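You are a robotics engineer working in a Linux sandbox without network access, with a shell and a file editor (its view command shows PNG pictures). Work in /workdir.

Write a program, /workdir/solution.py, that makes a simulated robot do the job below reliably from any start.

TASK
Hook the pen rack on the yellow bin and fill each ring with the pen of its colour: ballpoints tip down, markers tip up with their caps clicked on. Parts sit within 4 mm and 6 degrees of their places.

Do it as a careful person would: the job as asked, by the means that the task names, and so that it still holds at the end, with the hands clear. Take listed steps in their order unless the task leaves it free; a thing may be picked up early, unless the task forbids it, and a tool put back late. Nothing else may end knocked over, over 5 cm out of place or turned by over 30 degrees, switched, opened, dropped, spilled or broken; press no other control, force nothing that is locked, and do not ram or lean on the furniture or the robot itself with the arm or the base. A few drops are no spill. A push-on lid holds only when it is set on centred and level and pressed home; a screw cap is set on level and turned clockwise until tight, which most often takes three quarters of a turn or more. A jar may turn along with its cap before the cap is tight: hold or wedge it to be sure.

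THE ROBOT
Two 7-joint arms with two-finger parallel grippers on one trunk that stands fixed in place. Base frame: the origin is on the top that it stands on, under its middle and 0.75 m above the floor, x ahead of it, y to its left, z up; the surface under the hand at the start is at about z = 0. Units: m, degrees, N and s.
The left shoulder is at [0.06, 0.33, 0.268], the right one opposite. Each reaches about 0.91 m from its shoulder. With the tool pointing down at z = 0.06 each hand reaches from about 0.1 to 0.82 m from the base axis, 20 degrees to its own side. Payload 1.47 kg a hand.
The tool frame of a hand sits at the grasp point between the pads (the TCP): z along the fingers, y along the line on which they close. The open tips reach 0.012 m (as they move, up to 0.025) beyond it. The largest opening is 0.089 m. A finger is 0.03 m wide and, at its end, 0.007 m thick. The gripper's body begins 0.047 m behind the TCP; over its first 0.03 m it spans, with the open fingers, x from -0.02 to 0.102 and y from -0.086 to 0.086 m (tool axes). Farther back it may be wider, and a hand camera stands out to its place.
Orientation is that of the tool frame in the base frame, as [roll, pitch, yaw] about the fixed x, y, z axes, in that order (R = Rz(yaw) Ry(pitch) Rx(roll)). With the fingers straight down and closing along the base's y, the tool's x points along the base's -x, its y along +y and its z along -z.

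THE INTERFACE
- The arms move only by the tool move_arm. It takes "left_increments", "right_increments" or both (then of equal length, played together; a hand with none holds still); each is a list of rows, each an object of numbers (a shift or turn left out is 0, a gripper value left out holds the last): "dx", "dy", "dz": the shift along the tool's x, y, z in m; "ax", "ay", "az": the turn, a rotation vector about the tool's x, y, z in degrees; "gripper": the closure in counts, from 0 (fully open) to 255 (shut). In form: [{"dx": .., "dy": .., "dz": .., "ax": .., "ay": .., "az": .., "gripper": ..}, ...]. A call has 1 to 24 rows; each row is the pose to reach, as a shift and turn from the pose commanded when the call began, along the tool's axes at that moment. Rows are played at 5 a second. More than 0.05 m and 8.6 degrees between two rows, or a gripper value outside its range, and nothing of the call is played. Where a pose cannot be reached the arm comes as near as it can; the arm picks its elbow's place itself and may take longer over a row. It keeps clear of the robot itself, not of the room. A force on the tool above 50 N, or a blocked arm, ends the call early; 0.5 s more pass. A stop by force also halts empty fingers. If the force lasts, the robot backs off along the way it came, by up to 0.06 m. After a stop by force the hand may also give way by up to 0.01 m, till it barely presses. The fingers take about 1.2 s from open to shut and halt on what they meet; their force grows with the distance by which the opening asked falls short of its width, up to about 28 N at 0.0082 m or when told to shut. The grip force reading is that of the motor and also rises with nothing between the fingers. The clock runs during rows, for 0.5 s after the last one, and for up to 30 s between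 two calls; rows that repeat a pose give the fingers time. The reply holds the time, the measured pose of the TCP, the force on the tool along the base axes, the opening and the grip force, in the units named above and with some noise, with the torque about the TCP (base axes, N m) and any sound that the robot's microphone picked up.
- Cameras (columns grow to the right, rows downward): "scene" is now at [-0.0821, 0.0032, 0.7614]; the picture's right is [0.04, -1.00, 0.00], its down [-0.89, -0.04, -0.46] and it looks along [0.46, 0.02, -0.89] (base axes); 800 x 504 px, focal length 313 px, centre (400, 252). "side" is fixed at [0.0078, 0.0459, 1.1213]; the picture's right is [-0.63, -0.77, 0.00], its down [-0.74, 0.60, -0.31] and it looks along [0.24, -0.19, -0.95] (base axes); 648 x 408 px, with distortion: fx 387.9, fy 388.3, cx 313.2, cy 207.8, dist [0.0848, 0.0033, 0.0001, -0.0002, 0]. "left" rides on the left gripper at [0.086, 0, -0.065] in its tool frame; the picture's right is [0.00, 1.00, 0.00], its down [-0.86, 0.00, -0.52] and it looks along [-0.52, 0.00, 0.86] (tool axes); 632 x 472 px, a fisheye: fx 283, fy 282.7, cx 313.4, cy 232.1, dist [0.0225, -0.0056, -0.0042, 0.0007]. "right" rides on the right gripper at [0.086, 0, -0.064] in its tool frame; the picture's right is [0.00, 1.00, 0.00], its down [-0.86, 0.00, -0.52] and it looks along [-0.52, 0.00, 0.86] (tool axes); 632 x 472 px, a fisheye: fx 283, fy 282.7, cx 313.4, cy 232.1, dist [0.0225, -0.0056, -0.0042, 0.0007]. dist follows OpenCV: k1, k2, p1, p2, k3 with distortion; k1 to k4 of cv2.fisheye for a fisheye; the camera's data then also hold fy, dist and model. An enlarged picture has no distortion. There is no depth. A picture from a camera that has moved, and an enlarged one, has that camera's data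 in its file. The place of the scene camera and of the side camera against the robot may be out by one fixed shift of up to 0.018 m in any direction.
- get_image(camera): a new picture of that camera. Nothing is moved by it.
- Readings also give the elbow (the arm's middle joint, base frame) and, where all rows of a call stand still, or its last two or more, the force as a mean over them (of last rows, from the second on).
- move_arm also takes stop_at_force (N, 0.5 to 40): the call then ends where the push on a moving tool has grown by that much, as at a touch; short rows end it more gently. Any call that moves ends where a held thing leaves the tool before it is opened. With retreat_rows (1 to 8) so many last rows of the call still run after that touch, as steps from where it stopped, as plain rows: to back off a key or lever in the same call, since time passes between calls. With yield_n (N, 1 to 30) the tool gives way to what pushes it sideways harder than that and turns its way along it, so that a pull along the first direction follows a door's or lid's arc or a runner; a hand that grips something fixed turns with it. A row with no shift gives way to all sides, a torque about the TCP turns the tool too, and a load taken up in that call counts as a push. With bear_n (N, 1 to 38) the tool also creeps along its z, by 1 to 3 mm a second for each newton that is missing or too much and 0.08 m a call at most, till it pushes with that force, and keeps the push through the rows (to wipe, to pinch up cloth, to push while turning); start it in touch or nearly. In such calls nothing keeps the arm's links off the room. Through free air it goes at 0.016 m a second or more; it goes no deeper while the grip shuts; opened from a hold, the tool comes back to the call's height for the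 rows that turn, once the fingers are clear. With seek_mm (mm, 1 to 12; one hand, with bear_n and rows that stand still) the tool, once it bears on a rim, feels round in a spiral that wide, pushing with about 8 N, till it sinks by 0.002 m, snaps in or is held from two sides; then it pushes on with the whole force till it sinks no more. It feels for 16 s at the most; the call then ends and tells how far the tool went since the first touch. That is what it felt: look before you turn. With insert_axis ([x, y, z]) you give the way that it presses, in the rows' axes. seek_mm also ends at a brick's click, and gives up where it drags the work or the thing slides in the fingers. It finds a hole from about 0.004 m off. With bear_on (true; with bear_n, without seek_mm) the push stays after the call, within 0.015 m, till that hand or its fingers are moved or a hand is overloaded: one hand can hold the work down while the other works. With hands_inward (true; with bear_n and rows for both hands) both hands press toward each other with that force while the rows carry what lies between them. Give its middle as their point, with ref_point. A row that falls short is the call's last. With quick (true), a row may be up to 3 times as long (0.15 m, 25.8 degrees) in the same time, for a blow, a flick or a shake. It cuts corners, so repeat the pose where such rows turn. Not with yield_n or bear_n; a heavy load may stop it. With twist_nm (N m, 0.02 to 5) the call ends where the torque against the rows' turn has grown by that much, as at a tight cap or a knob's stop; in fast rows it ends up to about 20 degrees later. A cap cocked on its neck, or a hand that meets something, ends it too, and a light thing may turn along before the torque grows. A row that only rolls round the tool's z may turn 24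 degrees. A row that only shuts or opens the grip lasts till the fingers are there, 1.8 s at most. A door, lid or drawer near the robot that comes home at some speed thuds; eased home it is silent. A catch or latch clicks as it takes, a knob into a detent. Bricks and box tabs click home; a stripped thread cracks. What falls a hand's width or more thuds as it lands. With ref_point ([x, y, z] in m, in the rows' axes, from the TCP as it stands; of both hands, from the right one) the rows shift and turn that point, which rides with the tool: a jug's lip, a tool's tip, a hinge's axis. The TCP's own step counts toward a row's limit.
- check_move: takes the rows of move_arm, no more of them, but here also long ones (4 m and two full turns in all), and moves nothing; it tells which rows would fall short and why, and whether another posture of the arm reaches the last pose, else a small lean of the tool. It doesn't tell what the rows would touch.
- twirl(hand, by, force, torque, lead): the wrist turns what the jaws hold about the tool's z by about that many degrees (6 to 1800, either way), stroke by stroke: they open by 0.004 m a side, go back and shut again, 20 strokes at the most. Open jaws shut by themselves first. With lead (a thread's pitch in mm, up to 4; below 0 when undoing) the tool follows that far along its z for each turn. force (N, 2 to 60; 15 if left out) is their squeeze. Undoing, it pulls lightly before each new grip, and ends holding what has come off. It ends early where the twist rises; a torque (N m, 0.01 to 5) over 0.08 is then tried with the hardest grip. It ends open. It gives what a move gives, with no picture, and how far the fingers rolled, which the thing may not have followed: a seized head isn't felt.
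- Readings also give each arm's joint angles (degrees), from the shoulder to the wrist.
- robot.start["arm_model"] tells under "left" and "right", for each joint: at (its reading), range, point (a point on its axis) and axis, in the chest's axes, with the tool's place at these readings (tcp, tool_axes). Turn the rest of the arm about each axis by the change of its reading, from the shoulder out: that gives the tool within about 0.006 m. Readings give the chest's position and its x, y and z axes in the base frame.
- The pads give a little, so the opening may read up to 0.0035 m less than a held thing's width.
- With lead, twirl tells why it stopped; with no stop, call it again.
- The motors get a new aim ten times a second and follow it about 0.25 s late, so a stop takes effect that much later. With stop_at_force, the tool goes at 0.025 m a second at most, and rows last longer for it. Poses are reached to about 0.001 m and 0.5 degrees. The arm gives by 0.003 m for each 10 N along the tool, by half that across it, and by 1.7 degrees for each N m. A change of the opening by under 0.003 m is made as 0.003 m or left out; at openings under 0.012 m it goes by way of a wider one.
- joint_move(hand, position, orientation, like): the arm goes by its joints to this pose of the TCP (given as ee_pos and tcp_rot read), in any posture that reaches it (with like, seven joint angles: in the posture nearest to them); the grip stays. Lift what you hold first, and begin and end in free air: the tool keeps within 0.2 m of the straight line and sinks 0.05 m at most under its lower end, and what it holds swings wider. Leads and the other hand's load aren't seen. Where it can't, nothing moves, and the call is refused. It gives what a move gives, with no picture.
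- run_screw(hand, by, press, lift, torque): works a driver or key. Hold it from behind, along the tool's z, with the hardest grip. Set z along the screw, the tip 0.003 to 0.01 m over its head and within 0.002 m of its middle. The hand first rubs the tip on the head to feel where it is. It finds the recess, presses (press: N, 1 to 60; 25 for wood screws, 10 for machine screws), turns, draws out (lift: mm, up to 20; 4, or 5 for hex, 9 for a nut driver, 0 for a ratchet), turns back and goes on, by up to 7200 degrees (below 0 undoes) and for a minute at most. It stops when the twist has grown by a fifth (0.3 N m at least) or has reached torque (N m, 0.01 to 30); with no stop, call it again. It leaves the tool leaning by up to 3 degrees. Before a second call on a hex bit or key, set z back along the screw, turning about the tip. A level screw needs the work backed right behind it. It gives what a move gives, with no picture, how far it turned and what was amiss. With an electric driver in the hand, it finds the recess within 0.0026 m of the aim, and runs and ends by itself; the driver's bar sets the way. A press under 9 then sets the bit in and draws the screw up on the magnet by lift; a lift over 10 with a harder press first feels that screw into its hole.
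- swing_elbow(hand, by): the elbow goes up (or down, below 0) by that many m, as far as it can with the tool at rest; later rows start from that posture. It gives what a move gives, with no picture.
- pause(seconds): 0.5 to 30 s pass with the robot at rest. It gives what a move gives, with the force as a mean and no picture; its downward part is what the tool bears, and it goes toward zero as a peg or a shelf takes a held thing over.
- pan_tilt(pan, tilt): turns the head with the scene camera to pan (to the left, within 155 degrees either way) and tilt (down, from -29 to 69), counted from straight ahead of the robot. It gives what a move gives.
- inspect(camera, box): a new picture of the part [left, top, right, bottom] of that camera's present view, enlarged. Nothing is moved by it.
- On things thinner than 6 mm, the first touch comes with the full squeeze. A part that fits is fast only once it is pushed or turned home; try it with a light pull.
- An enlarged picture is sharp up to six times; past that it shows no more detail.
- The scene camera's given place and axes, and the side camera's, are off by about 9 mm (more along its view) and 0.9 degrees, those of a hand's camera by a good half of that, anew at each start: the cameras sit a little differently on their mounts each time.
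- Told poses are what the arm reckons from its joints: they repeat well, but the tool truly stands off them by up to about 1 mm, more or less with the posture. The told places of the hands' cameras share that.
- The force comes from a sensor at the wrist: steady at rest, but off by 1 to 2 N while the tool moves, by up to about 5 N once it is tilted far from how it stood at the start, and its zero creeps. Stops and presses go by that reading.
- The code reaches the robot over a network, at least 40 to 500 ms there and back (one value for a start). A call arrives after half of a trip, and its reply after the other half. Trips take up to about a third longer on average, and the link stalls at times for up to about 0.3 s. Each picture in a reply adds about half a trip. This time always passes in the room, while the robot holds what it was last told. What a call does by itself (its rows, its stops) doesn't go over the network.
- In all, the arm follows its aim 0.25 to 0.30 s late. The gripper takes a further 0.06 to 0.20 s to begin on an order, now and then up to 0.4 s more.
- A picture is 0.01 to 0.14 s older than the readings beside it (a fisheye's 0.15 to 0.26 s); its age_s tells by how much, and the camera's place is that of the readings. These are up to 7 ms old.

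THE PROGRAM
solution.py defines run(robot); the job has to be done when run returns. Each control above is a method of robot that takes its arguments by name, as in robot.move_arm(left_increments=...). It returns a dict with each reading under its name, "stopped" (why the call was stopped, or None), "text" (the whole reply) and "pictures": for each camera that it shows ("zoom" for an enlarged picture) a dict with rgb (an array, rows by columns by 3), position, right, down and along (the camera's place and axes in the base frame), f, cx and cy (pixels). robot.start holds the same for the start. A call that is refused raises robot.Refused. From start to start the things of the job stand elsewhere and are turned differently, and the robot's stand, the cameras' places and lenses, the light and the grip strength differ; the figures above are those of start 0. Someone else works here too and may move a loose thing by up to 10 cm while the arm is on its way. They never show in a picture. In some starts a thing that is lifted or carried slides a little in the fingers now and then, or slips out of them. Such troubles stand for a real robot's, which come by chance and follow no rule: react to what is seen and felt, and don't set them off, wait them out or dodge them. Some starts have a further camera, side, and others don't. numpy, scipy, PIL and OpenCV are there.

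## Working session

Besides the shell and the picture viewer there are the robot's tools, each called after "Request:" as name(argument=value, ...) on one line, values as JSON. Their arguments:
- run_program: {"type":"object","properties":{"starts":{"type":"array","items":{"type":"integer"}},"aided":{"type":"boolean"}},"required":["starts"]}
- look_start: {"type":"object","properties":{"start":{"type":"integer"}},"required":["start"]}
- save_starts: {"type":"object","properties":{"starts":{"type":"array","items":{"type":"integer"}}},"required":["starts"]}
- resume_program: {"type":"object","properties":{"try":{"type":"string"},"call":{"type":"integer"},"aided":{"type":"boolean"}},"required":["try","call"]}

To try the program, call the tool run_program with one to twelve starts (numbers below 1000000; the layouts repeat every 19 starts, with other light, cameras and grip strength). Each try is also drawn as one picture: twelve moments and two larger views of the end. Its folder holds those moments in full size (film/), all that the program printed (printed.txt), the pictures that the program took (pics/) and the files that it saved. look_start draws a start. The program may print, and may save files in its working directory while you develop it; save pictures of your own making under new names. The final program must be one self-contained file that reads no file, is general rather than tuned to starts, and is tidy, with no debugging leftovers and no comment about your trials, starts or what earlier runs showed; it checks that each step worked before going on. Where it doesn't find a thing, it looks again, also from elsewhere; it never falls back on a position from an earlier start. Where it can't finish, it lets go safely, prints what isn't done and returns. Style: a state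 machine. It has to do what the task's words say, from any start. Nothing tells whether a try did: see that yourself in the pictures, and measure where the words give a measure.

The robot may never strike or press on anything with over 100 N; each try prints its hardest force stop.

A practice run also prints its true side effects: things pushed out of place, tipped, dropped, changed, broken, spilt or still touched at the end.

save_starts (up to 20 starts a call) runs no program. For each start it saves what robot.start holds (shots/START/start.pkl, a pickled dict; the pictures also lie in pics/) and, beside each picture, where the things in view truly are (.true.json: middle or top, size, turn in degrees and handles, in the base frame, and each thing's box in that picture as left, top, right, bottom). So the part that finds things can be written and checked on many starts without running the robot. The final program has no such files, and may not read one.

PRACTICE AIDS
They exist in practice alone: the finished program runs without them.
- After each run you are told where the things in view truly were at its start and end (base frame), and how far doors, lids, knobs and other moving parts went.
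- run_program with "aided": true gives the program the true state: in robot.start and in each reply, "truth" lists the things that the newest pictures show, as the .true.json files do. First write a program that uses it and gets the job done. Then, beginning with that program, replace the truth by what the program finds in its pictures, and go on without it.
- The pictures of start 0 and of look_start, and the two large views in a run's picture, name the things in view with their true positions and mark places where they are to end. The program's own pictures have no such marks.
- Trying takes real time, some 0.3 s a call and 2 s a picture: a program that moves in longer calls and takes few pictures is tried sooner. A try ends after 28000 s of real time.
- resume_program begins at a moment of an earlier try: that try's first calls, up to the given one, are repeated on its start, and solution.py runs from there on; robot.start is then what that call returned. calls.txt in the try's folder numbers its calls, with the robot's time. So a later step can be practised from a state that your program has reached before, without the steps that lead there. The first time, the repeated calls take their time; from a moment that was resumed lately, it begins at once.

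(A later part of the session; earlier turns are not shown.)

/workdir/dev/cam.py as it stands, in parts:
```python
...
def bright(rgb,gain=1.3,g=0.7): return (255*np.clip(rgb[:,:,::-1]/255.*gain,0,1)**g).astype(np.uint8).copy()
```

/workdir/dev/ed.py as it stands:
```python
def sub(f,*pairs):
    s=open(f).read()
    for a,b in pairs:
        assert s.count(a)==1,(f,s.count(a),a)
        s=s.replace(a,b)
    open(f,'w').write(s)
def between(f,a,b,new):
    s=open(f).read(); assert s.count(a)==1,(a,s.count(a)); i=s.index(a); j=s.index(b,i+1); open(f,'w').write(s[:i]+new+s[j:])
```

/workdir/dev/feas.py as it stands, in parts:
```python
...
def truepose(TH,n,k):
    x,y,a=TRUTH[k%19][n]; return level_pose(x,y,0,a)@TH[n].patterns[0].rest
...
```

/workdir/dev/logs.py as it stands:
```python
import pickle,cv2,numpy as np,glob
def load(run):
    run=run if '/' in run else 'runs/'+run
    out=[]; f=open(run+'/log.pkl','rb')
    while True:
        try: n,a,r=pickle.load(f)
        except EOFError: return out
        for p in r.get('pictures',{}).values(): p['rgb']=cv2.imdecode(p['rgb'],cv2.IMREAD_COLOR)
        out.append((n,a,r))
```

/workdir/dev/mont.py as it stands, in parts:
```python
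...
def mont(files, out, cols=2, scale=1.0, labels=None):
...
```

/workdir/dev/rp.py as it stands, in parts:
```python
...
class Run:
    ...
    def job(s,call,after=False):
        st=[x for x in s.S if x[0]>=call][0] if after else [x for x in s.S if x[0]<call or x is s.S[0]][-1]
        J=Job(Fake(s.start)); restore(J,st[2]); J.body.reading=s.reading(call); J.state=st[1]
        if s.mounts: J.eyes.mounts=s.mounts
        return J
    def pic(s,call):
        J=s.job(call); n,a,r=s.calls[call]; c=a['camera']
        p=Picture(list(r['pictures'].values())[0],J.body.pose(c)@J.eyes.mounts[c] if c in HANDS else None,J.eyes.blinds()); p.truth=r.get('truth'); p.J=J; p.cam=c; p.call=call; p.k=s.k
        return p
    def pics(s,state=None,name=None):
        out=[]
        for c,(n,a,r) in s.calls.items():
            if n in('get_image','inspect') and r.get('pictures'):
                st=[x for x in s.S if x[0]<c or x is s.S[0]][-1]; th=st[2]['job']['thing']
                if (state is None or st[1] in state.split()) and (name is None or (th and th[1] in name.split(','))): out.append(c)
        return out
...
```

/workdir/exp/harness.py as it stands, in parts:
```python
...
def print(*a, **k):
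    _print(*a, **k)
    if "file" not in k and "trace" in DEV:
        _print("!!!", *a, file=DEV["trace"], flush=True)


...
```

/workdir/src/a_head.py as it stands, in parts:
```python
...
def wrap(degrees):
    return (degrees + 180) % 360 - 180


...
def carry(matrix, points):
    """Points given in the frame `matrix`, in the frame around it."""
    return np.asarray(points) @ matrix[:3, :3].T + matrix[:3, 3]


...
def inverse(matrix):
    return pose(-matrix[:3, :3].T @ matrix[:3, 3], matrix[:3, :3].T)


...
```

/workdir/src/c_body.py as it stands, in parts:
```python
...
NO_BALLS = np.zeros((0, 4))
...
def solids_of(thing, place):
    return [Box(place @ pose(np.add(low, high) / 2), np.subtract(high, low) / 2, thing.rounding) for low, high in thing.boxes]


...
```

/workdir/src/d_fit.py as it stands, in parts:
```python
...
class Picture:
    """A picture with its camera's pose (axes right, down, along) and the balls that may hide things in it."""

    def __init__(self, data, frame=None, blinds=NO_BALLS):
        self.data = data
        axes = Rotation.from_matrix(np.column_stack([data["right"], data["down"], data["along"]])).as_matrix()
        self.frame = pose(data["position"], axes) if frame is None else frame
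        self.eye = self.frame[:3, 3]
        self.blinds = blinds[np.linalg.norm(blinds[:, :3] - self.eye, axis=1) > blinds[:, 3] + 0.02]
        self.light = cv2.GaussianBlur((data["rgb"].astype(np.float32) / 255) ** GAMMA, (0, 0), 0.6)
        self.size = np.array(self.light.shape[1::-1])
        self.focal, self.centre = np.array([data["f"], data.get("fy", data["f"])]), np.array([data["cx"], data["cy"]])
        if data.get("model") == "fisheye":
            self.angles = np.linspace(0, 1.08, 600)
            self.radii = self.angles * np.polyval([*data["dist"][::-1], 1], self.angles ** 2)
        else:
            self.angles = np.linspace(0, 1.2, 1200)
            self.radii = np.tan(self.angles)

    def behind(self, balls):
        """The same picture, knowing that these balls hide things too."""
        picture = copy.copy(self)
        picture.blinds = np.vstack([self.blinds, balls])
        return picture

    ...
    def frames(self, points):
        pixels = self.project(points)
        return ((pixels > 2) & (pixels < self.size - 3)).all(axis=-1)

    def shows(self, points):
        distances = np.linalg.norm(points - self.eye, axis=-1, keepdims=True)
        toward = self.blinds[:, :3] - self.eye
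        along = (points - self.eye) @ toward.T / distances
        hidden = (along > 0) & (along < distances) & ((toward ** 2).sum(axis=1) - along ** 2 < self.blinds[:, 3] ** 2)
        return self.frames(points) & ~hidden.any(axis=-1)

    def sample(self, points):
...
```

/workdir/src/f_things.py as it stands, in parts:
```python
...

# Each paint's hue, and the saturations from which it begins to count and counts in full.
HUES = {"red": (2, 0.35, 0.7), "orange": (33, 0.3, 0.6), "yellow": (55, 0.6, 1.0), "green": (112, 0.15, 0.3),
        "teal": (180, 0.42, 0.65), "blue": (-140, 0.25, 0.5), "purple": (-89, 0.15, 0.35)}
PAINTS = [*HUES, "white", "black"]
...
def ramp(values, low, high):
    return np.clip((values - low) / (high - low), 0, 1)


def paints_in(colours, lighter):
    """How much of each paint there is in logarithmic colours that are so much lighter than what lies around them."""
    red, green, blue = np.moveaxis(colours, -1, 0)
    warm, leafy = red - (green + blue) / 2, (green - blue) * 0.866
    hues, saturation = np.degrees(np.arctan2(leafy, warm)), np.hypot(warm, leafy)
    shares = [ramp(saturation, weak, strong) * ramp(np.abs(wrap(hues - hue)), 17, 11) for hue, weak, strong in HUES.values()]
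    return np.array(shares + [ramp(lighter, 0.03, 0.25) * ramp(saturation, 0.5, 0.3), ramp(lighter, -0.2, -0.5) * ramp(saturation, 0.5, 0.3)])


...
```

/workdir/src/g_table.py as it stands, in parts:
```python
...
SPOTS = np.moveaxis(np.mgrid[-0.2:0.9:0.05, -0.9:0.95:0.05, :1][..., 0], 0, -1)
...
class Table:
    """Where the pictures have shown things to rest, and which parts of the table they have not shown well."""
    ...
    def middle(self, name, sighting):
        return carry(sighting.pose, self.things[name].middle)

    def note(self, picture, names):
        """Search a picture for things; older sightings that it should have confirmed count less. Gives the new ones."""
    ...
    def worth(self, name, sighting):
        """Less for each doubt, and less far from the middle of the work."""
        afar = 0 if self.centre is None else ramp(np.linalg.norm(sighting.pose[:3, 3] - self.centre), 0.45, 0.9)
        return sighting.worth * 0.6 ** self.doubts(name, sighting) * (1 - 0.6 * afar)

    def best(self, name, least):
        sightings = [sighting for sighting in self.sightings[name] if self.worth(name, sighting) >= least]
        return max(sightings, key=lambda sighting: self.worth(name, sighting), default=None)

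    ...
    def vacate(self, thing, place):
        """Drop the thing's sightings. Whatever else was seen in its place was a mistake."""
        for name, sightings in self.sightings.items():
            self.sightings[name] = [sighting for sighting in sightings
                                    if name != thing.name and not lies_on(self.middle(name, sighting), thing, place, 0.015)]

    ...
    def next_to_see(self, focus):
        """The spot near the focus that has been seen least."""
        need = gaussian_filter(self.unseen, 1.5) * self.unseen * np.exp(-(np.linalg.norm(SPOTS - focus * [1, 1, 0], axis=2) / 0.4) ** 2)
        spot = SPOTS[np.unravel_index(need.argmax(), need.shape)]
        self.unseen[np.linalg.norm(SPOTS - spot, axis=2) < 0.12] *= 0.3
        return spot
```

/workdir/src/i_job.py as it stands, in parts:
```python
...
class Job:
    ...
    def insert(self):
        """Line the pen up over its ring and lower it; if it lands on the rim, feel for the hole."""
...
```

```bash
cd /workdir; cat > /tmp/e2.py <<'EOF'
import sys; sys.path.insert(0,'dev')
from ed import *
sub('src/d_fit.py',
('''    """A picture with its camera's pose (axes right, down, along) and the balls that may hide things in it."""''',
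 '''    """A picture with its camera's pose (axes right, down, along) and the balls and boxes that may hide things in it."""'''),
('''        self.light = cv2''','''        self.screens = []
        self.light = cv2'''),
('''    def behind(self, balls):
        """The same picture, knowing that these balls hide things too."""
        picture = copy.copy(self)
        picture.blinds = np.vstack([self.blinds, balls])
''','''    def behind(self, balls=NO_BALLS, boxes=()):
        """The same picture, knowing that these hide things too."""
        picture = copy.copy(self)
        picture.blinds, picture.screens = np.vstack([self.blinds, balls]), [*self.screens, *boxes]
'''),
('''        return self.frames(points) & ~hidden.any(axis=-1)
''','''        shown = self.frames(points) & ~hidden.any(axis=-1)
        for box in self.screens:
            start, ways = carry(inverse(box.frame), self.eye), (points - self.eye) @ box.frame[:3, :3] + 1e-12
            enters, leaves = np.sort([(side * box.half - start) / ways for side in (-1, 1)], axis=0)
            shown &= enters.max(axis=-1) > np.minimum(leaves.min(axis=-1), 1)
        return shown
'''))
sub('src/f_things.py',
('''# Each paint's hue, and the saturations from which it begins to count and counts in full.
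HUES = {"red": (2, 0.35, 0.7), "orange": (33, 0.3, 0.6), "yellow": (55, 0.6, 1.0), "green": (112, 0.15, 0.3),
        "teal": (180, 0.42, 0.65), "blue": (-140, 0.25, 0.5), "purple": (-89, 0.15, 0.35)}''',
'''# Each paint's hue, how far off it may seem, and the saturations from which it begins to count and counts in full.
HUES = {"red": (2, 11, 0.35, 0.7), "orange": (32, 10, 0.3, 0.6), "yellow": (55, 11, 0.6, 1.0), "green": (107, 16, 0.15, 0.3),
        "teal": (180, 11, 0.42, 0.65), "blue": (-135, 14, 0.25, 0.5), "purple": (-83, 22, 0.15, 0.35)}'''),
('''ramp(np.abs(wrap(hues - hue)), 17, 11) for hue, weak, strong in HUES.values()]''',
 '''ramp(np.abs(wrap(hues - hue)), off + 6, off) for hue, off, weak, strong in HUES.values()]'''))
EOF
python3 /tmp/e2.py; python3 dev/build.py --stop "state=='choose'"
```

```text
(no output)
```

Request:
run_program(starts=[100,101,102,103,104,105,106,107,108,109], aided=true)

```text
start 100: the program ran to its end; ended at 32 s after 23 calls; force stops 0; side effects: none; picture: runs/031_start100/film.png
truly, at the start (base frame, m): pen rack middle [0.518, 0.539, 0.038], turned -84.0 degrees; permanent marker middle [0.246, 0.502, 0.009], turned 16.0 degrees; chart marker middle [0.189, 0.199, 0.008], turned 170.0 degrees; chart marker middle [0.206, 0.089, 0.008], turned 179.0 degrees; chart marker middle [0.108, 0.651, 0.009], turned -104.0 degrees; ballpoint pen middle [0.281, 0.69, 0.005], turned 154.0 degrees; ballpoint pen middle [0.211, 0.339, 0.005], turned -176.0 degrees; ballpoint pen middle [0.437, 0.697, 0.005], turned -101.0 degrees; ballpoint pen middle [0.253, 0.309, 0.005], turned -7.0 degrees; marker cap middle [0.361, 0.154, 0.021], turned -79.0 degrees; marker cap middle [0.422, 0.095, 0.021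], turned 140.0 degrees; mains module middle [0.41, 0.02, 0.023], turned -90.0 degrees; jack carrier middle [0.33, 0.02, 0.023], turned -90.0 degrees; jack carrier middle [0.41, -0.05, 0.023], turned -90.0 degrees; fuse module middle [0.33, -0.05, 0.023], turned -90.0 degrees; blank module middle [0.25, 0.02, 0.023], turned -90.0 degrees
truly, at the end (base frame, m): pen rack middle [0.518, 0.539, 0.038], turned -84.0 degrees; permanent marker middle [0.246, 0.502, 0.009], turned 16.0 degrees; chart marker middle [0.189, 0.199, 0.008], turned 170.0 degrees; chart marker middle [0.206, 0.089, 0.008], turned 179.0 degrees; chart marker middle [0.108, 0.651, 0.009], turned -104.0 degrees; ballpoint pen middle [0.281, 0.69, 0.005], turned 154.0 degrees; ballpoint pen middle [0.211, 0.339, 0.005], turned -176.0 degrees; ballpoint pen middle [0.437, 0.697, 0.005], turned -101.0 degrees; ballpoint pen middle [0.253, 0.309, 0.005], turned -7.0 degrees; marker cap middle [0.361, 0.154, 0.021], turned -79.0 degrees; marker cap middle [0.422, 0.095, 0.021], turned 140.0 degrees; parts bin middle [0.381, 0.314, 0.055], turned -89.0 degrees; marker cap middle [0.261, 0.45, 0.01], turned 16.0 degrees; clear pen button middle [0.245, 0.239, 0.005], slid to -0.0 (shut 0.0, open 0.005); marker cap middle [0.095, 0.599, 0.009], turned -104.0 degrees
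truly, parts that move: blue pen button slides from 0 (shut) to 5 (open) mm: -0 at the start, -0 to -0 on the way, -0 at the end; white pen button slides from 0 (shut) to 5 (open) mm: -0 at the start, -0 to -0 on the way, -0 at the end; cable box lid turns from 0 (shut) to 105 (open) degrees: -0 at the start, -0 to -0 on the way, -0 at the end; clear pen button slides from 0 (shut) to 5 (open) mm: -0 at the start, -0 to -0 on the way, -0 at the end
sim 32 s, real 75 s, calls 23

start 101: the program ran to its end; ended at 36 s after 24 calls; force stops 0; side effects: none; picture: runs/031_start101/film.png
truly, at the start (base frame, m): pen rack middle [0.438, 0.136, 0.038], turned -80.0 degrees; permanent marker middle [0.245, 0.102, 0.009], turned 21.0 degrees; chart marker middle [0.164, -0.204, 0.008], turned 179.0 degrees; chart marker middle [0.218, -0.25, 0.008], turned 176.0 degrees; chart marker middle [0.175, 0.29, 0.009], turned -97.0 degrees; ballpoint pen middle [0.304, 0.271, 0.005], turned 169.0 degrees; ballpoint pen middle [0.188, -0.05, 0.005], turned -162.0 degrees; ballpoint pen middle [0.475, 0.301, 0.005], turned -111.0 degrees; ballpoint pen middle [0.254, -0.106, 0.005], turned -13.0 degrees; marker cap middle [0.406, -0.249, 0.021], turned 41.0 degrees; marker cap middle [0.487, -0.275, 0.021], turned 121.0 degrees; marker cap middle [0.265, 0.052, 0.01], turned 21.0 degrees; parts bin middle [0.381, -0.086, 0.055], turned -89.0 degrees; clear pen button middle [0.239, -0.175, 0.005], slid to -0.0 (shut 0.0, open 0.005); white pen button middle [0.166, 0.017, 0.005], slid to -0.0 (shut 0.0, open 0.005); marker cap middle [0.169, 0.236, 0.009], turned -97.0 degrees
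truly, at the end (base frame, m): pen rack middle [0.438, 0.136, 0.038], turned -80.0 degrees; permanent marker middle [0.245, 0.102, 0.009], turned 21.0 degrees; chart marker middle [0.164, -0.204, 0.008], turned 179.0 degrees; chart marker middle [0.218, -0.25, 0.008], turned 176.0 degrees; chart marker middle [0.175, 0.29, 0.009], turned -97.0 degrees; ballpoint pen middle [0.304, 0.271, 0.005], turned 169.0 degrees; ballpoint pen middle [0.188, -0.05, 0.005], turned -162.0 degrees; ballpoint pen middle [0.475, 0.301, 0.005], turned -111.0 degrees; ballpoint pen middle [0.254, -0.106, 0.005], turned -13.0 degrees; marker cap middle [0.406, -0.249, 0.021], turned 41.0 degrees; marker cap middle [0.487, -0.275, 0.021], turned 121.0 degrees; marker cap middle [0.265, 0.052, 0.01], turned 21.0 degrees; parts bin middle [0.381, -0.086, 0.055], turned -89.0 degrees; white pen button middle [0.166, 0.017, 0.005], slid to -0.0 (shut 0.0, open 0.005); marker cap middle [0.169, 0.236, 0.009], turned -97.0 degrees; clear pen button middle [0.239, -0.175, 0.005], slid to -0.0 (shut 0.0, open 0.005)
truly, parts that move: clear pen button slides from 0 (shut) to 5 (open) mm: -0 at the start, -0 to -0 on the way, -0 at the end; white pen button slides from 0 (shut) to 5 (open) mm: -0 at the start, -0 to -0 on the way, -0 at the end; cable box lid turns from 0 (shut) to 105 (open) degrees: -0 at the start, -0 to -0 on the way, -0 at the end
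sim 35 s, real 63 s, calls 24

start 102: the program ran to its end; ended at 32 s after 24 calls; force stops 0; side effects: none; picture: runs/031_start102/film.png
truly, at the start (base frame, m): pen rack middle [0.489, 0.131, 0.038], turned -97.0 degrees; permanent marker middle [0.247, 0.105, 0.009], turned 16.0 degrees; chart marker middle [0.176, -0.222, 0.008], turned -180.0 degrees; chart marker middle [0.2, -0.274, 0.008], turned 176.0 degrees; chart marker middle [0.081, 0.206, 0.009], turned -134.0 degrees; ballpoint pen middle [0.301, 0.296, 0.005], turned -166.0 degrees; ballpoint pen middle [0.194, -0.058, 0.005], turned 175.0 degrees; ballpoint pen middle [0.465, 0.29, 0.005], turned -47.0 degrees; ballpoint pen middle [0.264, -0.092, 0.005], turned 7.0 degrees; marker cap middle [0.507, -0.342, 0.021], turned 93.0 degrees; marker cap middle [0.392, -0.254, 0.021], turned -145.0 degrees; parts bin middle [0.381, -0.086, 0.055], turned -89.0 degrees; marker cap middle [0.261, 0.053, 0.01], turned 16.0 degrees; clear pen button middle [0.274, -0.162, 0.005], slid to -0.0 (shut 0.0, open 0.005); jack carrier middle [0.33, -0.38, 0.023], turned -90.0 degrees; white pen button middle [0.2, 0.012, 0.005], slid to -0.0 (shut 0.0, open 0.005)
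truly, at the end (base frame, m): pen rack middle [0.489, 0.131, 0.038], turned -97.0 degrees; permanent marker middle [0.247, 0.105, 0.009], turned 16.0 degrees; chart marker middle [0.176, -0.222, 0.008], turned -180.0 degrees; chart marker middle [0.2, -0.274, 0.008], turned 176.0 degrees; chart marker middle [0.081, 0.206, 0.009], turned -134.0 degrees; ballpoint pen middle [0.301, 0.296, 0.005], turned -166.0 degrees; ballpoint pen middle [0.194, -0.058, 0.005], turned 175.0 degrees; ballpoint pen middle [0.465, 0.29, 0.005], turned -47.0 degrees; ballpoint pen middle [0.264, -0.092, 0.005], turned 7.0 degrees; marker cap middle [0.507, -0.342, 0.021], turned 93.0 degrees; marker cap middle [0.392, -0.254, 0.021], turned -145.0 degrees; marker cap middle [0.261, 0.053, 0.01], turned 16.0 degrees; parts bin middle [0.381, -0.086, 0.055], turned -89.0 degrees; white pen button middle [0.2, 0.012, 0.005], slid to -0.0 (shut 0.0, open 0.005); clear pen button middle [0.274, -0.162, 0.005], slid to -0.0 (shut 0.0, open 0.005); marker cap middle [0.043, 0.167, 0.009], turned -134.0 degrees
truly, parts that move: clear pen button slides from 0 (shut) to 5 (open) mm: -0 at the start, -0 to -0 on the way, -0 at the end; white pen button slides from 0 (shut) to 5 (open) mm: -0 at the start, -0 to -0 on the way, -0 at the end; cable box lid turns from 0 (shut) to 105 (open) degrees: -0 at the start, -0 to -0 on the way, -0 at the end; red pen button slides from 0 (shut) to 5 (open) mm: -0 at the start, -0 to -0 on the way, -0 at the end
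sim 32 s, real 80 s, calls 24

start 103: the program ran to its end; ended at 32 s after 23 calls; force stops 0; side effects: none; picture: runs/031_start103/film.png
truly, at the start (base frame, m): pen rack middle [0.45, 0.544, 0.038], turned -97.0 degrees; permanent marker middle [0.239, 0.505, 0.009], turned 26.0 degrees; chart marker middle [0.203, 0.175, 0.008], turned 175.0 degrees; chart marker middle [0.277, 0.101, 0.008], turned 129.0 degrees; chart marker middle [0.133, 0.635, 0.009], turned -113.0 degrees; ballpoint pen middle [0.277, 0.667, 0.005], turned 164.0 degrees; ballpoint pen middle [0.191, 0.301, 0.005], turned 165.0 degrees; ballpoint pen middle [0.404, 0.672, 0.005], turned -112.0 degrees; ballpoint pen middle [0.267, 0.337, 0.005], turned 5.0 degrees; marker cap middle [0.311, 0.152, 0.021], turned -150.0 degrees; marker cap middle [0.4, 0.12, 0.021], turned -176.0 degrees; marker cap middle [0.112, 0.585, 0.009], turned -113.0 degrees; jack carrier middle [0.33, 0.02, 0.023], turned -90.0 degrees; blank module middle [0.25, 0.02, 0.023], turned -90.0 degrees; fuse module middle [0.33, -0.05, 0.023], turned -90.0 degrees; charger module middle [0.25, -0.05, 0.023], turned -90.0 degrees
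truly, at the end (base frame, m): pen rack middle [0.45, 0.544, 0.038], turned -97.0 degrees; permanent marker middle [0.239, 0.505, 0.009], turned 26.0 degrees; chart marker middle [0.203, 0.175, 0.008], turned 175.0 degrees; chart marker middle [0.277, 0.101, 0.008], turned 129.0 degrees; chart marker middle [0.133, 0.635, 0.009], turned -113.0 degrees; ballpoint pen middle [0.277, 0.667, 0.005], turned 164.0 degrees; ballpoint pen middle [0.191, 0.301, 0.005], turned 165.0 degrees; ballpoint pen middle [0.404, 0.672, 0.005], turned -112.0 degrees; ballpoint pen middle [0.267, 0.337, 0.005], turned 5.0 degrees; marker cap middle [0.311, 0.152, 0.021], turned -150.0 degrees; marker cap middle [0.4, 0.12, 0.021], turned -176.0 degrees; parts bin middle [0.381, 0.314, 0.055], turned -89.0 degrees; marker cap middle [0.263, 0.456, 0.01], turned 26.0 degrees; marker cap middle [0.112, 0.585, 0.009], turned -113.0 degrees; blank module middle [0.25, 0.02, 0.023], turned -90.0 degrees
truly, parts that move: cable box lid turns from 0 (shut) to 105 (open) degrees: -0 at the start, -0 to -0 on the way, -0 at the end
sim 32 s, real 79 s, calls 23

start 104: the program ran to its end; ended at 40 s after 24 calls; force stops 0; side effects: none; picture: runs/031_start104/film.png
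truly, at the start (base frame, m): pen rack middle [0.435, 0.176, 0.038], turned -91.0 degrees; permanent marker middle [0.239, 0.145, 0.009], turned 10.0 degrees; chart marker middle [0.206, -0.205, 0.008], turned 179.0 degrees; chart marker middle [0.249, -0.256, 0.008], turned -179.0 degrees; chart marker middle [0.18, 0.34, 0.009], turned -100.0 degrees; ballpoint pen middle [0.282, 0.244, 0.005], turned -178.0 degrees; ballpoint pen middle [0.178, -0.006, 0.005], turned 165.0 degrees; ballpoint pen middle [0.494, 0.332, 0.005], turned -96.0 degrees; ballpoint pen middle [0.261, -0.089, 0.005], turned 10.0 degrees; marker cap middle [0.5, 0.026, 0.021], turned 41.0 degrees; marker cap middle [0.41, -0.241, 0.021], turned -41.0 degrees; parts bin middle [0.381, -0.036, 0.055], turned -89.0 degrees; clear pen button middle [0.275, -0.158, 0.005], slid to -0.0 (shut 0.0, open 0.005); cable box lid middle [0.506, -0.05, -0.001], turned to -0.0 degrees (shut 0.0, open 105.0); marker cap middle [0.248, 0.092, 0.01], turned 10.0 degrees; jack carrier middle [0.33, -0.33, 0.023], turned -90.0 degrees
truly, at the end (base frame, m): pen rack middle [0.435, 0.176, 0.038], turned -91.0 degrees; permanent marker middle [0.239, 0.145, 0.009], turned 10.0 degrees; chart marker middle [0.206, -0.205, 0.008], turned 179.0 degrees; chart marker middle [0.249, -0.256, 0.008], turned -179.0 degrees; chart marker middle [0.18, 0.34, 0.009], turned -100.0 degrees; ballpoint pen middle [0.282, 0.244, 0.005], turned -178.0 degrees; ballpoint pen middle [0.178, -0.006, 0.005], turned 165.0 degrees; ballpoint pen middle [0.494, 0.332, 0.005], turned -96.0 degrees; ballpoint pen middle [0.261, -0.089, 0.005], turned 10.0 degrees; marker cap middle [0.5, 0.026, 0.021], turned 41.0 degrees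; marker cap middle [0.41, -0.241, 0.021], turned -41.0 degrees; marker cap middle [0.248, 0.092, 0.01], turned 10.0 degrees; white pen button middle [0.195, 0.062, 0.005], slid to -0.0 (shut 0.0, open 0.005); parts bin middle [0.381, -0.036, 0.055], turned -89.0 degrees; marker cap middle [0.17, 0.287, 0.009], turned -100.0 degrees
truly, parts that move: clear pen button slides from 0 (shut) to 5 (open) mm: -0 at the start, -0 to -0 on the way, -0 at the end; cable box lid turns from 0 (shut) to 105 (open) degrees: -0 at the start, -0 to -0 on the way, -0 at the end; white pen button slides from 0 (shut) to 5 (open) mm: -0 at the start, -0 to -0 on the way, -0 at the end; blue pen button slides from 0 (shut) to 5 (open) mm: -0 at the start, -0 to -0 on the way, -0 at the end
sim 39 s, real 78 s, calls 24

start 105: the program ran to its end; ended at 33 s after 24 calls; force stops 0; side effects: none; picture: runs/031_start105/film.png
truly, at the start (base frame, m): pen rack middle [0.384, 0.102, 0.038], turned 105.0 degrees; permanent marker middle [0.184, 0.052, 0.009], turned 19.0 degrees; chart marker middle [0.218, -0.295, 0.008], turned -173.0 degrees; chart marker middle [0.211, -0.345, 0.008], turned 177.0 degrees; chart marker middle [0.068, 0.194, 0.009], turned -132.0 degrees; ballpoint pen middle [0.228, 0.202, 0.005], turned 168.0 degrees; ballpoint pen middle [0.14, -0.194, 0.005], turned 168.0 degrees; ballpoint pen middle [0.358, 0.25, 0.005], turned -64.0 degrees; ballpoint pen middle [0.21, -0.131, 0.005], turned 12.0 degrees; marker cap middle [0.43, -0.324, 0.021], turned -180.0 degrees; marker cap middle [0.337, -0.286, 0.021], turned 93.0 degrees; parts bin middle [0.331, -0.136, 0.055], turned -89.0 degrees; cable box lid middle [0.456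, -0.15, -0.001], turned to -0.0 degrees (shut 0.0, open 105.0); jack carrier middle [0.36, -0.5, 0.023], turned -90.0 degrees; mains module middle [0.36, -0.43, 0.023], turned -90.0 degrees; video module middle [0.36, -0.57, 0.023], turned -90.0 degrees
truly, at the end (base frame, m): pen rack middle [0.384, 0.102, 0.038], turned 105.0 degrees; permanent marker middle [0.184, 0.052, 0.009], turned 19.0 degrees; chart marker middle [0.218, -0.295, 0.008], turned -173.0 degrees; chart marker middle [0.211, -0.345, 0.008], turned 177.0 degrees; chart marker middle [0.068, 0.194, 0.009], turned -132.0 degrees; ballpoint pen middle [0.228, 0.202, 0.005], turned 168.0 degrees; ballpoint pen middle [0.14, -0.194, 0.005], turned 168.0 degrees; ballpoint pen middle [0.358, 0.25, 0.005], turned -64.0 degrees; ballpoint pen middle [0.21, -0.131, 0.005], turned 12.0 degrees; marker cap middle [0.43, -0.324, 0.021], turned -180.0 degrees; marker cap middle [0.337, -0.286, 0.021], turned 93.0 degrees; parts bin middle [0.331, -0.136, 0.055], turned -89.0 degrees; marker cap middle [0.201, 0.001, 0.01], turned 19.0 degrees; blue pen button middle [0.295, 0.219, 0.005], slid to -0.0 (shut 0.0, open 0.005); white pen button middle [0.154, -0.125, 0.005], slid to -0.0 (shut 0.0, open 0.005); red pen button middle [0.242, 0.271, 0.005], slid to -0.0 (shut 0.0, open 0.005)
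truly, parts that move: cable box lid turns from 0 (shut) to 105 (open) degrees: -0 at the start, -0 to -0 on the way, -0 at the end; clear pen button slides from 0 (shut) to 5 (open) mm: -0 at the start, -0 to -0 on the way, -0 at the end; white pen button slides from 0 (shut) to 5 (open) mm: -0 at the start, -0 to -0 on the way, -0 at the end; blue pen button slides from 0 (shut) to 5 (open) mm: -0 at the start, -0 to -0 on the way, -0 at the end; red pen button slides from 0 (shut) to 5 (open) mm: -0 at the start, -0 to -0 on the way, -0 at the end
sim 32 s, real 62 s, calls 24

start 106: the program ran to its end; ended at 35 s after 25 calls; force stops 0; side effects: none; picture: runs/031_start106/film.png
truly, at the start (base frame, m): pen rack middle [0.493, 0.159, 0.038], turned -77.0 degrees; permanent marker middle [0.235, 0.093, 0.009], turned 25.0 degrees; chart marker middle [0.213, -0.235, 0.008], turned -174.0 degrees; chart marker middle [0.225, -0.295, 0.008], turned -106.0 degrees; chart marker middle [0.157, 0.24, 0.009], turned -120.0 degrees; ballpoint pen middle [0.281, 0.273, 0.005], turned 150.0 degrees; ballpoint pen middle [0.193, -0.057, 0.005], turned -172.0 degrees; ballpoint pen middle [0.423, 0.265, 0.005], turned -94.0 degrees; ballpoint pen middle [0.265, -0.08, 0.005], turned 5.0 degrees; marker cap middle [0.45, -0.293, 0.021], turned -55.0 degrees; marker cap middle [0.509, -0.076, 0.021], turned 99.0 degrees; parts bin middle [0.381, -0.086, 0.055], turned -89.0 degrees; mains module middle [0.41, -0.38, 0.023], turned -90.0 degrees; marker cap middle [0.258, 0.044, 0.01], turned 25.0 degrees; jack carrier middle [0.33, -0.38, 0.023], turned -90.0 degrees; blue pen button middle [0.353, 0.269, 0.005], slid to -0.0 (shut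 0.0, open 0.005)
truly, at the end (base frame, m): pen rack middle [0.493, 0.159, 0.038], turned -77.0 degrees; permanent marker middle [0.235, 0.093, 0.009], turned 25.0 degrees; chart marker middle [0.213, -0.235, 0.008], turned -174.0 degrees; chart marker middle [0.225, -0.295, 0.008], turned -106.0 degrees; chart marker middle [0.157, 0.24, 0.009], turned -120.0 degrees; ballpoint pen middle [0.281, 0.273, 0.005], turned 150.0 degrees; ballpoint pen middle [0.193, -0.057, 0.005], turned -172.0 degrees; ballpoint pen middle [0.423, 0.265, 0.005], turned -94.0 degrees; ballpoint pen middle [0.265, -0.08, 0.005], turned 5.0 degrees; marker cap middle [0.45, -0.293, 0.021], turned -55.0 degrees; marker cap middle [0.509, -0.076, 0.021], turned 99.0 degrees; marker cap middle [0.258, 0.044, 0.01], turned 25.0 degrees; parts bin middle [0.381, -0.086, 0.055], turned -89.0 degrees; white pen button middle [0.183, 0.012, 0.005], slid to -0.0 (shut 0.0, open 0.005); marker cap middle [0.13, 0.193, 0.009], turned -120.0 degrees; clear pen button middle [0.272, -0.15, 0.005], slid to -0.0 (shut 0.0, open 0.005)
truly, parts that move: blue pen button slides from 0 (shut) to 5 (open) mm: -0 at the start, -0 to -0 on the way, -0 at the end; white pen button slides from 0 (shut) to 5 (open) mm: -0 at the start, -0 to -0 on the way, -0 at the end; red pen button slides from 0 (shut) to 5 (open) mm: -0 at the start, -0 to -0 on the way, -0 at the end; clear pen button slides from 0 (shut) to 5 (open) mm: -0 at the start, -0 to -0 on the way, -0 at the end
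sim 35 s, real 73 s, calls 25

start 107: the program ran to its end; ended at 45 s after 24 calls; force stops 0; side effects: none; picture: runs/031_start107/film.png
truly, at the start (base frame, m): pen rack middle [0.491, 0.034, 0.038], turned -101.0 degrees; permanent marker middle [0.237, 0.013, 0.009], turned 18.0 degrees; chart marker middle [0.266, -0.341, 0.008], turned -170.0 degrees; chart marker middle [0.236, -0.403, 0.008], turned 105.0 degrees; chart marker middle [0.152, 0.158, 0.009], turned -100.0 degrees; ballpoint pen middle [0.283, 0.179, 0.005], turned 162.0 degrees; ballpoint pen middle [0.18, -0.144, 0.005], turned 171.0 degrees; ballpoint pen middle [0.474, 0.207, 0.005], turned -72.0 degrees; ballpoint pen middle [0.246, -0.172, 0.005], turned 6.0 degrees; marker cap middle [0.347, -0.402, 0.021], turned 49.0 degrees; marker cap middle [0.504, -0.181, 0.021], turned 176.0 degrees; mains module middle [0.41, -0.48, 0.023], turned -90.0 degrees; jack carrier middle [0.33, -0.48, 0.023], turned -90.0 degrees; jack carrier middle [0.41, -0.55, 0.023], turned -90.0 degrees; parts bin middle [0.381, -0.186, 0.055], turned -89.0 degrees; blank module middle [0.25, -0.48, 0.023], turned -90.0 degrees
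truly, at the end (base frame, m): pen rack middle [0.491, 0.034, 0.038], turned -101.0 degrees; permanent marker middle [0.237, 0.013, 0.009], turned 18.0 degrees; chart marker middle [0.266, -0.341, 0.008], turned -170.0 degrees; chart marker middle [0.236, -0.403, 0.008], turned 105.0 degrees; chart marker middle [0.152, 0.158, 0.009], turned -100.0 degrees; ballpoint pen middle [0.283, 0.179, 0.005], turned 162.0 degrees; ballpoint pen middle [0.18, -0.144, 0.005], turned 171.0 degrees; ballpoint pen middle [0.474, 0.207, 0.005], turned -72.0 degrees; ballpoint pen middle [0.246, -0.172, 0.005], turned 6.0 degrees; marker cap middle [0.347, -0.402, 0.021], turned 49.0 degrees; marker cap middle [0.504, -0.181, 0.021], turned 176.0 degrees; parts bin middle [0.381, -0.186, 0.055], turned -89.0 degrees; marker cap middle [0.254, -0.039, 0.01], turned 18.0 degrees; white pen button middle [0.191, -0.074, 0.005], slid to -0.0 (shut 0.0, open 0.005); blue pen button middle [0.407, 0.184, 0.005], slid to -0.0 (shut 0.0, open 0.005); marker cap middle [0.143, 0.105, 0.009], turned -100.0 degrees
truly, parts that move: clear pen button slides from 0 (shut) to 5 (open) mm: -0 at the start, -0 to -0 on the way, -0 at the end; white pen button slides from 0 (shut) to 5 (open) mm: -0 at the start, -0 to -0 on the way, -0 at the end; cable box lid turns from 0 (shut) to 105 (open) degrees: -0 at the start, -0 to -0 on the way, -0 at the end; blue pen button slides from 0 (shut) to 5 (open) mm: -0 at the start, -0 to -0 on the way, -0 at the end
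sim 43 s, real 88 s, calls 24

start 108: the program ran to its end; ended at 34 s after 25 calls; force stops 0; side effects: none; picture: runs/031_start108/film.png
truly, at the start (base frame, m): pen rack middle [0.477, 0.154, 0.038], turned 85.0 degrees; permanent marker middle [0.243, 0.081, 0.009], turned 9.0 degrees; chart marker middle [0.249, -0.25, 0.008], turned -175.0 degrees; chart marker middle [0.237, -0.298, 0.008], turned 177.0 degrees; chart marker middle [0.207, 0.245, 0.009], turned -91.0 degrees; ballpoint pen middle [0.294, 0.304, 0.005], turned 171.0 degrees; ballpoint pen middle [0.182, -0.094, 0.005], turned 165.0 degrees; ballpoint pen middle [0.476, 0.275, 0.005], turned -89.0 degrees; ballpoint pen middle [0.26, -0.135, 0.005], turned 16.0 degrees; marker cap middle [0.386, -0.271, 0.021], turned 83.0 degrees; marker cap middle [0.461, -0.298, 0.021], turned -136.0 degrees; parts bin middle [0.381, -0.086, 0.055], turned -89.0 degrees; mains module middle [0.41, -0.38, 0.023], turned -90.0 degrees; marker cap middle [0.252, 0.027, 0.01], turned 9.0 degrees; jack carrier middle [0.33, -0.38, 0.023], turned -90.0 degrees; marker cap middle [0.206, 0.191, 0.009], turned -91.0 degrees
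truly, at the end (base frame, m): pen rack middle [0.477, 0.154, 0.038], turned 85.0 degrees; permanent marker middle [0.243, 0.081, 0.009], turned 9.0 degrees; chart marker middle [0.249, -0.25, 0.008], turned -175.0 degrees; chart marker middle [0.237, -0.298, 0.008], turned 177.0 degrees; chart marker middle [0.207, 0.245, 0.009], turned -91.0 degrees; ballpoint pen middle [0.294, 0.304, 0.005], turned 171.0 degrees; ballpoint pen middle [0.182, -0.094, 0.005], turned 165.0 degrees; ballpoint pen middle [0.476, 0.275, 0.005], turned -89.0 degrees; ballpoint pen middle [0.26, -0.135, 0.005], turned 16.0 degrees; marker cap middle [0.386, -0.271, 0.021], turned 83.0 degrees; marker cap middle [0.461, -0.298, 0.021], turned -136.0 degrees; marker cap middle [0.252, 0.027, 0.01], turned 9.0 degrees; parts bin middle [0.381, -0.086, 0.055], turned -89.0 degrees; marker cap middle [0.206, 0.191, 0.009], turned -91.0 degrees; white pen button middle [0.199, -0.025, 0.005], slid to -0.0 (shut 0.0, open 0.005)
truly, parts that move: white pen button slides from 0 (shut) to 5 (open) mm: -0 at the start, -0 to -0 on the way, -0 at the end; cable box lid turns from 0 (shut) to 105 (open) degrees: -0 at the start, -0 to -0 on the way, -0 at the end; clear pen button slides from 0 (shut) to 5 (open) mm: -0 at the start, -0 to -0 on the way, -0 at the end
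sim 34 s, real 75 s, calls 25

start 109: the program ran to its end; ended at 32 s after 24 calls; force stops 0; side effects: none; picture: runs/031_start109/film.png
truly, at the start (base frame, m): pen rack middle [0.472, 0.146, 0.038], turned -115.0 degrees; permanent marker middle [0.235, 0.088, 0.009], turned 20.0 degrees; chart marker middle [0.259, -0.248, 0.008], turned 175.0 degrees; chart marker middle [0.237, -0.302, 0.008], turned 118.0 degrees; chart marker middle [0.155, 0.226, 0.009], turned -73.0 degrees; ballpoint pen middle [0.268, 0.254, 0.005], turned 132.0 degrees; ballpoint pen middle [0.18, -0.097, 0.005], turned -152.0 degrees; ballpoint pen middle [0.473, 0.271, 0.005], turned -81.0 degrees; ballpoint pen middle [0.249, -0.116, 0.005], turned 3.0 degrees; marker cap middle [0.508, -0.264, 0.021], turned -60.0 degrees; marker cap middle [0.509, -0.149, 0.021], turned 65.0 degrees; red pen button middle [0.32, 0.302, 0.005], slid to -0.0 (shut 0.0, open 0.005); parts bin middle [0.381, -0.086, 0.055], turned -89.0 degrees; marker cap middle [0.254, 0.037, 0.01], turned 20.0 degrees; clear pen button middle [0.253, -0.186, 0.005], slid to -0.0 (shut 0.0, open 0.005); jack carrier middle [0.33, -0.38, 0.023], turned -90.0 degrees
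truly, at the end (base frame, m): pen rack middle [0.472, 0.146, 0.038], turned -115.0 degrees; permanent marker middle [0.235, 0.088, 0.009], turned 20.0 degrees; chart marker middle [0.259, -0.248, 0.008], turned 175.0 degrees; chart marker middle [0.237, -0.302, 0.008], turned 118.0 degrees; chart marker middle [0.155, 0.226, 0.009], turned -73.0 degrees; ballpoint pen middle [0.268, 0.254, 0.005], turned 132.0 degrees; ballpoint pen middle [0.18, -0.097, 0.005], turned -152.0 degrees; ballpoint pen middle [0.473, 0.271, 0.005], turned -81.0 degrees; ballpoint pen middle [0.249, -0.116, 0.005], turned 3.0 degrees; marker cap middle [0.508, -0.264, 0.021], turned -60.0 degrees; marker cap middle [0.509, -0.149, 0.021], turned 65.0 degrees; marker cap middle [0.254, 0.037, 0.01], turned 20.0 degrees; parts bin middle [0.381, -0.086, 0.055], turned -89.0 degrees; marker cap middle [0.171, 0.174, 0.009], turned -73.0 degrees; white pen button middle [0.147, -0.035, 0.005], slid to -0.0 (shut 0.0, open 0.005); red pen button middle [0.32, 0.302, 0.005], slid to -0.0 (shut 0.0, open 0.005)
truly, parts that move: red pen button slides from 0 (shut) to 5 (open) mm: -0 at the start, -0 to -0 on the way, -0 at the end; clear pen button slides from 0 (shut) to 5 (open) mm: -0 at the start, -0 to -0 on the way, -0 at the end; cable box lid turns from 0 (shut) to 105 (open) degrees: -0 at the start, -0 to -0 on the way, -0 at the end; white pen button slides from 0 (shut) to 5 (open) mm: -0 at the start, -0 to -0 on the way, -0 at the end
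sim 32 s, real 67 s, calls 24
```

```bash
cd /workdir; cat > dev/sight.py <<'EOF'
"""best true / best false worth after the sweep"""
import sys; sys.path.insert(0,'dev')
from rp import *
from feas import truepose
for name in sys.argv[1:]:
    R=Run(name); cs=R.pics('survey sweep'); J=R.job(cs[-1],after=True); T=J.table=Table(J.things); T.centre=J.bin[:3,3]
    P=[R.pic(c) for c in cs]
    for p in P: T.note(p,['rack'])
    rack=T.best('rack',0.4); T.unseen[:]=1
    boxes=solids_of(J.things['bin'],J.bin)+solids_of(J.things['rack'],rack.pose)
    for p in P: T.note(p.behind(J.tall,boxes),J.todo[1:])
    out=[]
    for n in J.todo:
        tm=carry(truepose(J.things,n,R.k),J.things[n].middle)
        S=[(T.worth(n,s),np.linalg.norm((T.middle(n,s)-tm)[:2])<0.03,s) for s in T.sightings[n]]
        t=max([w for w,ok,s in S if ok],default=0); f=max([(w,s) for w,ok,s in S if not ok],default=(0,None),key=lambda x:x[0])
        out.append(f"{n[:2]+'C'*('cap' in n)} {t*100:.0f}/{f[0]*100:.0f}"+(f"!{np.round(T.middle(n,f[1])[:2]-J.bin[:2,3],2)}" if f[0]>0.5 else ''))
    near=np.linalg.norm(SPOTS-T.centre,axis=2)
    print(name[-3:],' '.join(out),'unseen',[int((T.unseen[near<r]==1).sum()) for r in (0.25,0.35,0.45)],flush=True)
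EOF
export OMP_NUM_THREADS=1; (timeout 500 python3 -W ignore dev/sight.py 031_start10{0,1,2,3,4} 027_start7 027_start8 > /tmp/a.txt &  timeout 500 python3 -W ignore dev/sight.py 031_start10{5,6,7,8,9} 028_start3 030_start4 030_start9 > /tmp/b.txt; wait); cat /tmp/a.txt /tmp/b.txt
```

```text
100 ra 81/42 bl 91/57![ 0.16 -0.07] te 85/0 or 73/52![ 0.03 -0.19] pu 49/64![ 0.01 -0.42] orC 99/100![-0.19 -0.12] puC 99/99![-0.11 -0.23] re 61/48 wh 94/0 bl 36/0 cl 95/71![-0.13  0.19] unseen [19, 52, 110]
101 ra 91/40 bl 85/44 te 64/0 or 95/58![-0.17 -0.15] pu 98/44 orC 94/100![-0.26 -0.12] puC 89/99![-0.22 -0.16] re 75/0 wh 99/0 bl 62/20 cl 89/73![-0.15  0.21] unseen [35, 71, 130]
102 ra 92/46 bl 97/44 te 88/0 or 94/57![-0.08 -0.45] pu 98/64![-0.28 -0.19] orC 88/100![-0.24 -0.14] puC 94/99![-0.24 -0.18] re 71/0 wh 99/10 bl 58/24 cl 90/66![-0.13  0.18] unseen [29, 64, 118]
103 ra 80/45 bl 90/61![-0.1  -0.01] te 55/0 or 99/71![-0.11 -0.15] pu 77/55![-0.03 -0.21] orC 99/99![-0.23 -0.14] puC 97/99![-0.16 -0.21] re 59/0 wh 98/12 bl 0/0 cl 96/70![-0.15  0.22] unseen [29, 69, 138]
104 ra 93/44 bl 96/53![ 0.01 -0.46] te 91/0 or 99/57![-0.08 -0.46] pu 77/74![-0.19 -0.22] orC 0/100![-0.24 -0.16] puC 95/99![-0.19 -0.22] re 91/60![-0.07 -0.61] wh 99/17 bl 56/17 cl 94/72![-0.15  0.2 ] unseen [30, 66, 132]
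rt7 ra 92/44 bl 99/58![-0.1  -0.04] te 91/0 or 97/55![-0.07 -0.45] pu 98/61![-0.27 -0.19] orC 88/99![-0.27 -0.14] puC 95/99![-0.24 -0.18] re 87/29 wh 98/0 bl 76/32 cl 93/69![-0.13  0.17] unseen [26, 61, 116]
rt8 ra 78/42 bl 89/57![ 0.16 -0.07] te 51/0 or 97/71![-0.11 -0.15] pu 67/55![-0.03 -0.21] orC 99/100![-0.24 -0.13] puC 98/100![-0.16 -0.2 ] re 48/0 wh 98/0 bl 38/0 cl 95/73![0.16 0.03] unseen [29, 67, 133]
105 ra 96/49 bl 56/52![0.16 0.04] te 91/0 or 96/59![-0.17 -0.17] pu 90/68![-0.03 -0.15] orC 90/99![-0.17 -0.16] puC 95/98![-0.17 -0.2 ] re 93/42 wh 99/0 bl 44/21 cl 85/71![0.16 0.03] unseen [25, 61, 122]
106 ra 92/47 bl 98/49 te 64/0 or 97/55![-0.07 -0.45] pu 81/48 orC 91/99![-0.23 -0.16] puC 0/99![-0.22 -0.19] re 83/47 wh 98/8 bl 79/27 cl 91/70![ 0.11 -0.13] unseen [33, 68, 125]
107 ra 96/43 bl 47/45 te 91/0 or 97/55![-0.08 -0.45] pu 75/58![-0.19 -0.21] orC 94/98![-0.18 -0.16] puC 0/97![-0.2  -0.21] re 93/41 wh 99/0 bl 53/16 cl 95/66![-0.14  0.18] unseen [25, 58, 115]
108 ra 91/45 bl 89/44 te 97/0 or 96/56![-0.08 -0.45] pu 91/64![-0.2  -0.21] orC 95/99![-0.19 -0.17] puC 92/99![-0.2  -0.21] re 87/0 wh 99/0 bl 48/24 cl 94/73![-0.14  0.19] unseen [31, 73, 150]
109 ra 94/48 bl 98/46 te 61/0 or 93/54![-0.18 -0.16] pu 91/47 orC 88/99![-0.18 -0.16] puC 0/98![-0.19 -0.2 ] re 90/39 wh 98/0 bl 60/24 cl 92/66![-0.14  0.16] unseen [30, 66, 124]
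rt3 ra 93/44 re 93/39 bl 58/23 wh 99/0 unseen [25, 58, 110]
rt4 ra 90/44 bl 91/49 te 90/0 or 97/56![-0.08 -0.45] pu 97/44 orC 91/99![-0.18 -0.16] puC 0/98![-0.17 -0.2 ] re 90/54![-0.07 -0.61] wh 98/34 bl 52/27 cl 95/73![-0.15  0.21] unseen [27, 66, 142]
rt9 ra 91/45 bl 93/57![-0.42  0.08] te 88/0 or 97/56![-0.08 -0.44] pu 75/55![-0.19 -0.22] orC 0/99![-0.24 -0.16] puC 93/99![-0.2  -0.22] re 71/0 wh 98/0 bl 50/30 cl 81/75![-0.15  0.2 ] unseen [32, 65, 122]
```

```bash
cd /workdir; python3 - <<'EOF'
s=open('dev/sight.py').read()
s=s.replace("    near=np","        T.vacate(J.things[n],truepose(J.things,n,R.k))\n    print(np.round(T.next_to_see(T.centre)-T.centre,2)[:2],np.round(T.next_to_see(T.centre)-T.centre,2)[:2],end=' ')\n    near=np").replace("        out.append","        if 'cap' in n or n in('purple','clear'): out.append")
open('dev/sight.py','w').write(s)
EOF
export OMP_NUM_THREADS=1; (timeout 500 python3 -W ignore dev/sight.py 031_start10{0,1,2,3,4} 027_start7 027_start8 > /tmp/a.txt &  timeout 500 python3 -W ignore dev/sight.py 031_start10{5,6,7,8,9} 030_start4 030_start9 > /tmp/b.txt; wait); cat /tmp/a.txt /tmp/b.txt
python3 - <<'EOF'
import sys; sys.path.insert(0,'dev')
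from rp import *
R=Run('031_start104'); cs=R.pics('survey sweep'); ims=[bright(R.pic(c).data['rgb'],1.2,0.8) for c in (cs[0],cs[2])]
mont(ims,'dev/m.png',2)
EOF
```

```text
[0.17 0.14] [0.02 0.29] 100 pu 49/64![ 0.01 -0.42] orC 99/86![-0.12 -0.45] puC 99/88![ 0.03 -0.43] cl 95/70![ 0.16 -0.02] unseen [6, 21, 75]
[ 0.17 -0.01] [0.17 0.19] 101 pu 98/44 orC 94/88![-0.12 -0.45] puC 89/36 cl 89/66![ 0.11 -0.12] unseen [15, 38, 95]
[ 0.17 -0.01] [ 0.17 -0.21] 102 pu 98/64![-0.28 -0.19] orC 88/88![-0.13 -0.45] puC 94/0 cl 90/63![ 0.11 -0.12] unseen [9, 31, 82]
[0.12 0.13] [ 0.22 -0.02] 103 pu 77/55![-0.03 -0.21] orC 99/70![-0.12 -0.44] puC 97/99![-0.16 -0.21] cl 96/65![-0.03 -0.47] unseen [8, 35, 104]
[ 0.17 -0.01] [0.17 0.19] 104 pu 77/74![-0.19 -0.22] orC 0/89![-0.13 -0.45] puC 95/39 cl 94/46 unseen [11, 35, 99]
[ 0.17 -0.01] [0.17 0.19] rt7 pu 98/61![-0.27 -0.19] orC 88/87![-0.12 -0.45] puC 95/0 cl 93/66![ 0.12 -0.12] unseen [7, 29, 82]
[0.12 0.09] [ 0.27 -0.01] rt8 pu 67/55![-0.03 -0.21] orC 99/0 puC 98/100![-0.16 -0.2 ] cl 95/73![0.16 0.03] unseen [8, 34, 97]
[ 0.17 -0.06] [0.27 0.09] 105 pu 90/57![-0.21 -0.17] orC 90/85![-0.13 -0.45] puC 95/48 cl 85/71![0.16 0.03] unseen [10, 33, 90]
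[ 0.17 -0.02] [0.17 0.18] 106 pu 81/48 orC 91/87![-0.12 -0.45] puC 0/99![-0.22 -0.19] cl 91/70![ 0.11 -0.13] unseen [12, 35, 90]
[ 0.17 -0.11] [0.27 0.09] 107 pu 75/58![-0.19 -0.21] orC 94/85![-0.13 -0.45] puC 0/97![-0.2  -0.21] cl 95/64![0.11 0.1 ] unseen [10, 27, 80]
[ 0.17 -0.01] [0.17 0.19] 108 pu 91/64![-0.2  -0.21] orC 95/86![-0.12 -0.45] puC 92/35 cl 94/43 unseen [10, 38, 113]
[ 0.17 -0.01] [0.17 0.19] 109 pu 91/47 orC 88/88![-0.13 -0.45] puC 0/98![-0.19 -0.2 ] cl 92/59![ 0.11 -0.12] unseen [11, 34, 90]
[ 0.17 -0.06] [0.22 0.14] rt4 pu 97/44 orC 91/88![-0.13 -0.45] puC 0/44 cl 95/62![ 0.12 -0.12] unseen [9, 34, 108]
[ 0.17 -0.01] [0.17 0.19] rt9 pu 75/55![-0.19 -0.22] orC 0/89![-0.13 -0.45] puC 93/44 cl 81/53![ 0.07 -0.39] unseen [12, 32, 87]
```

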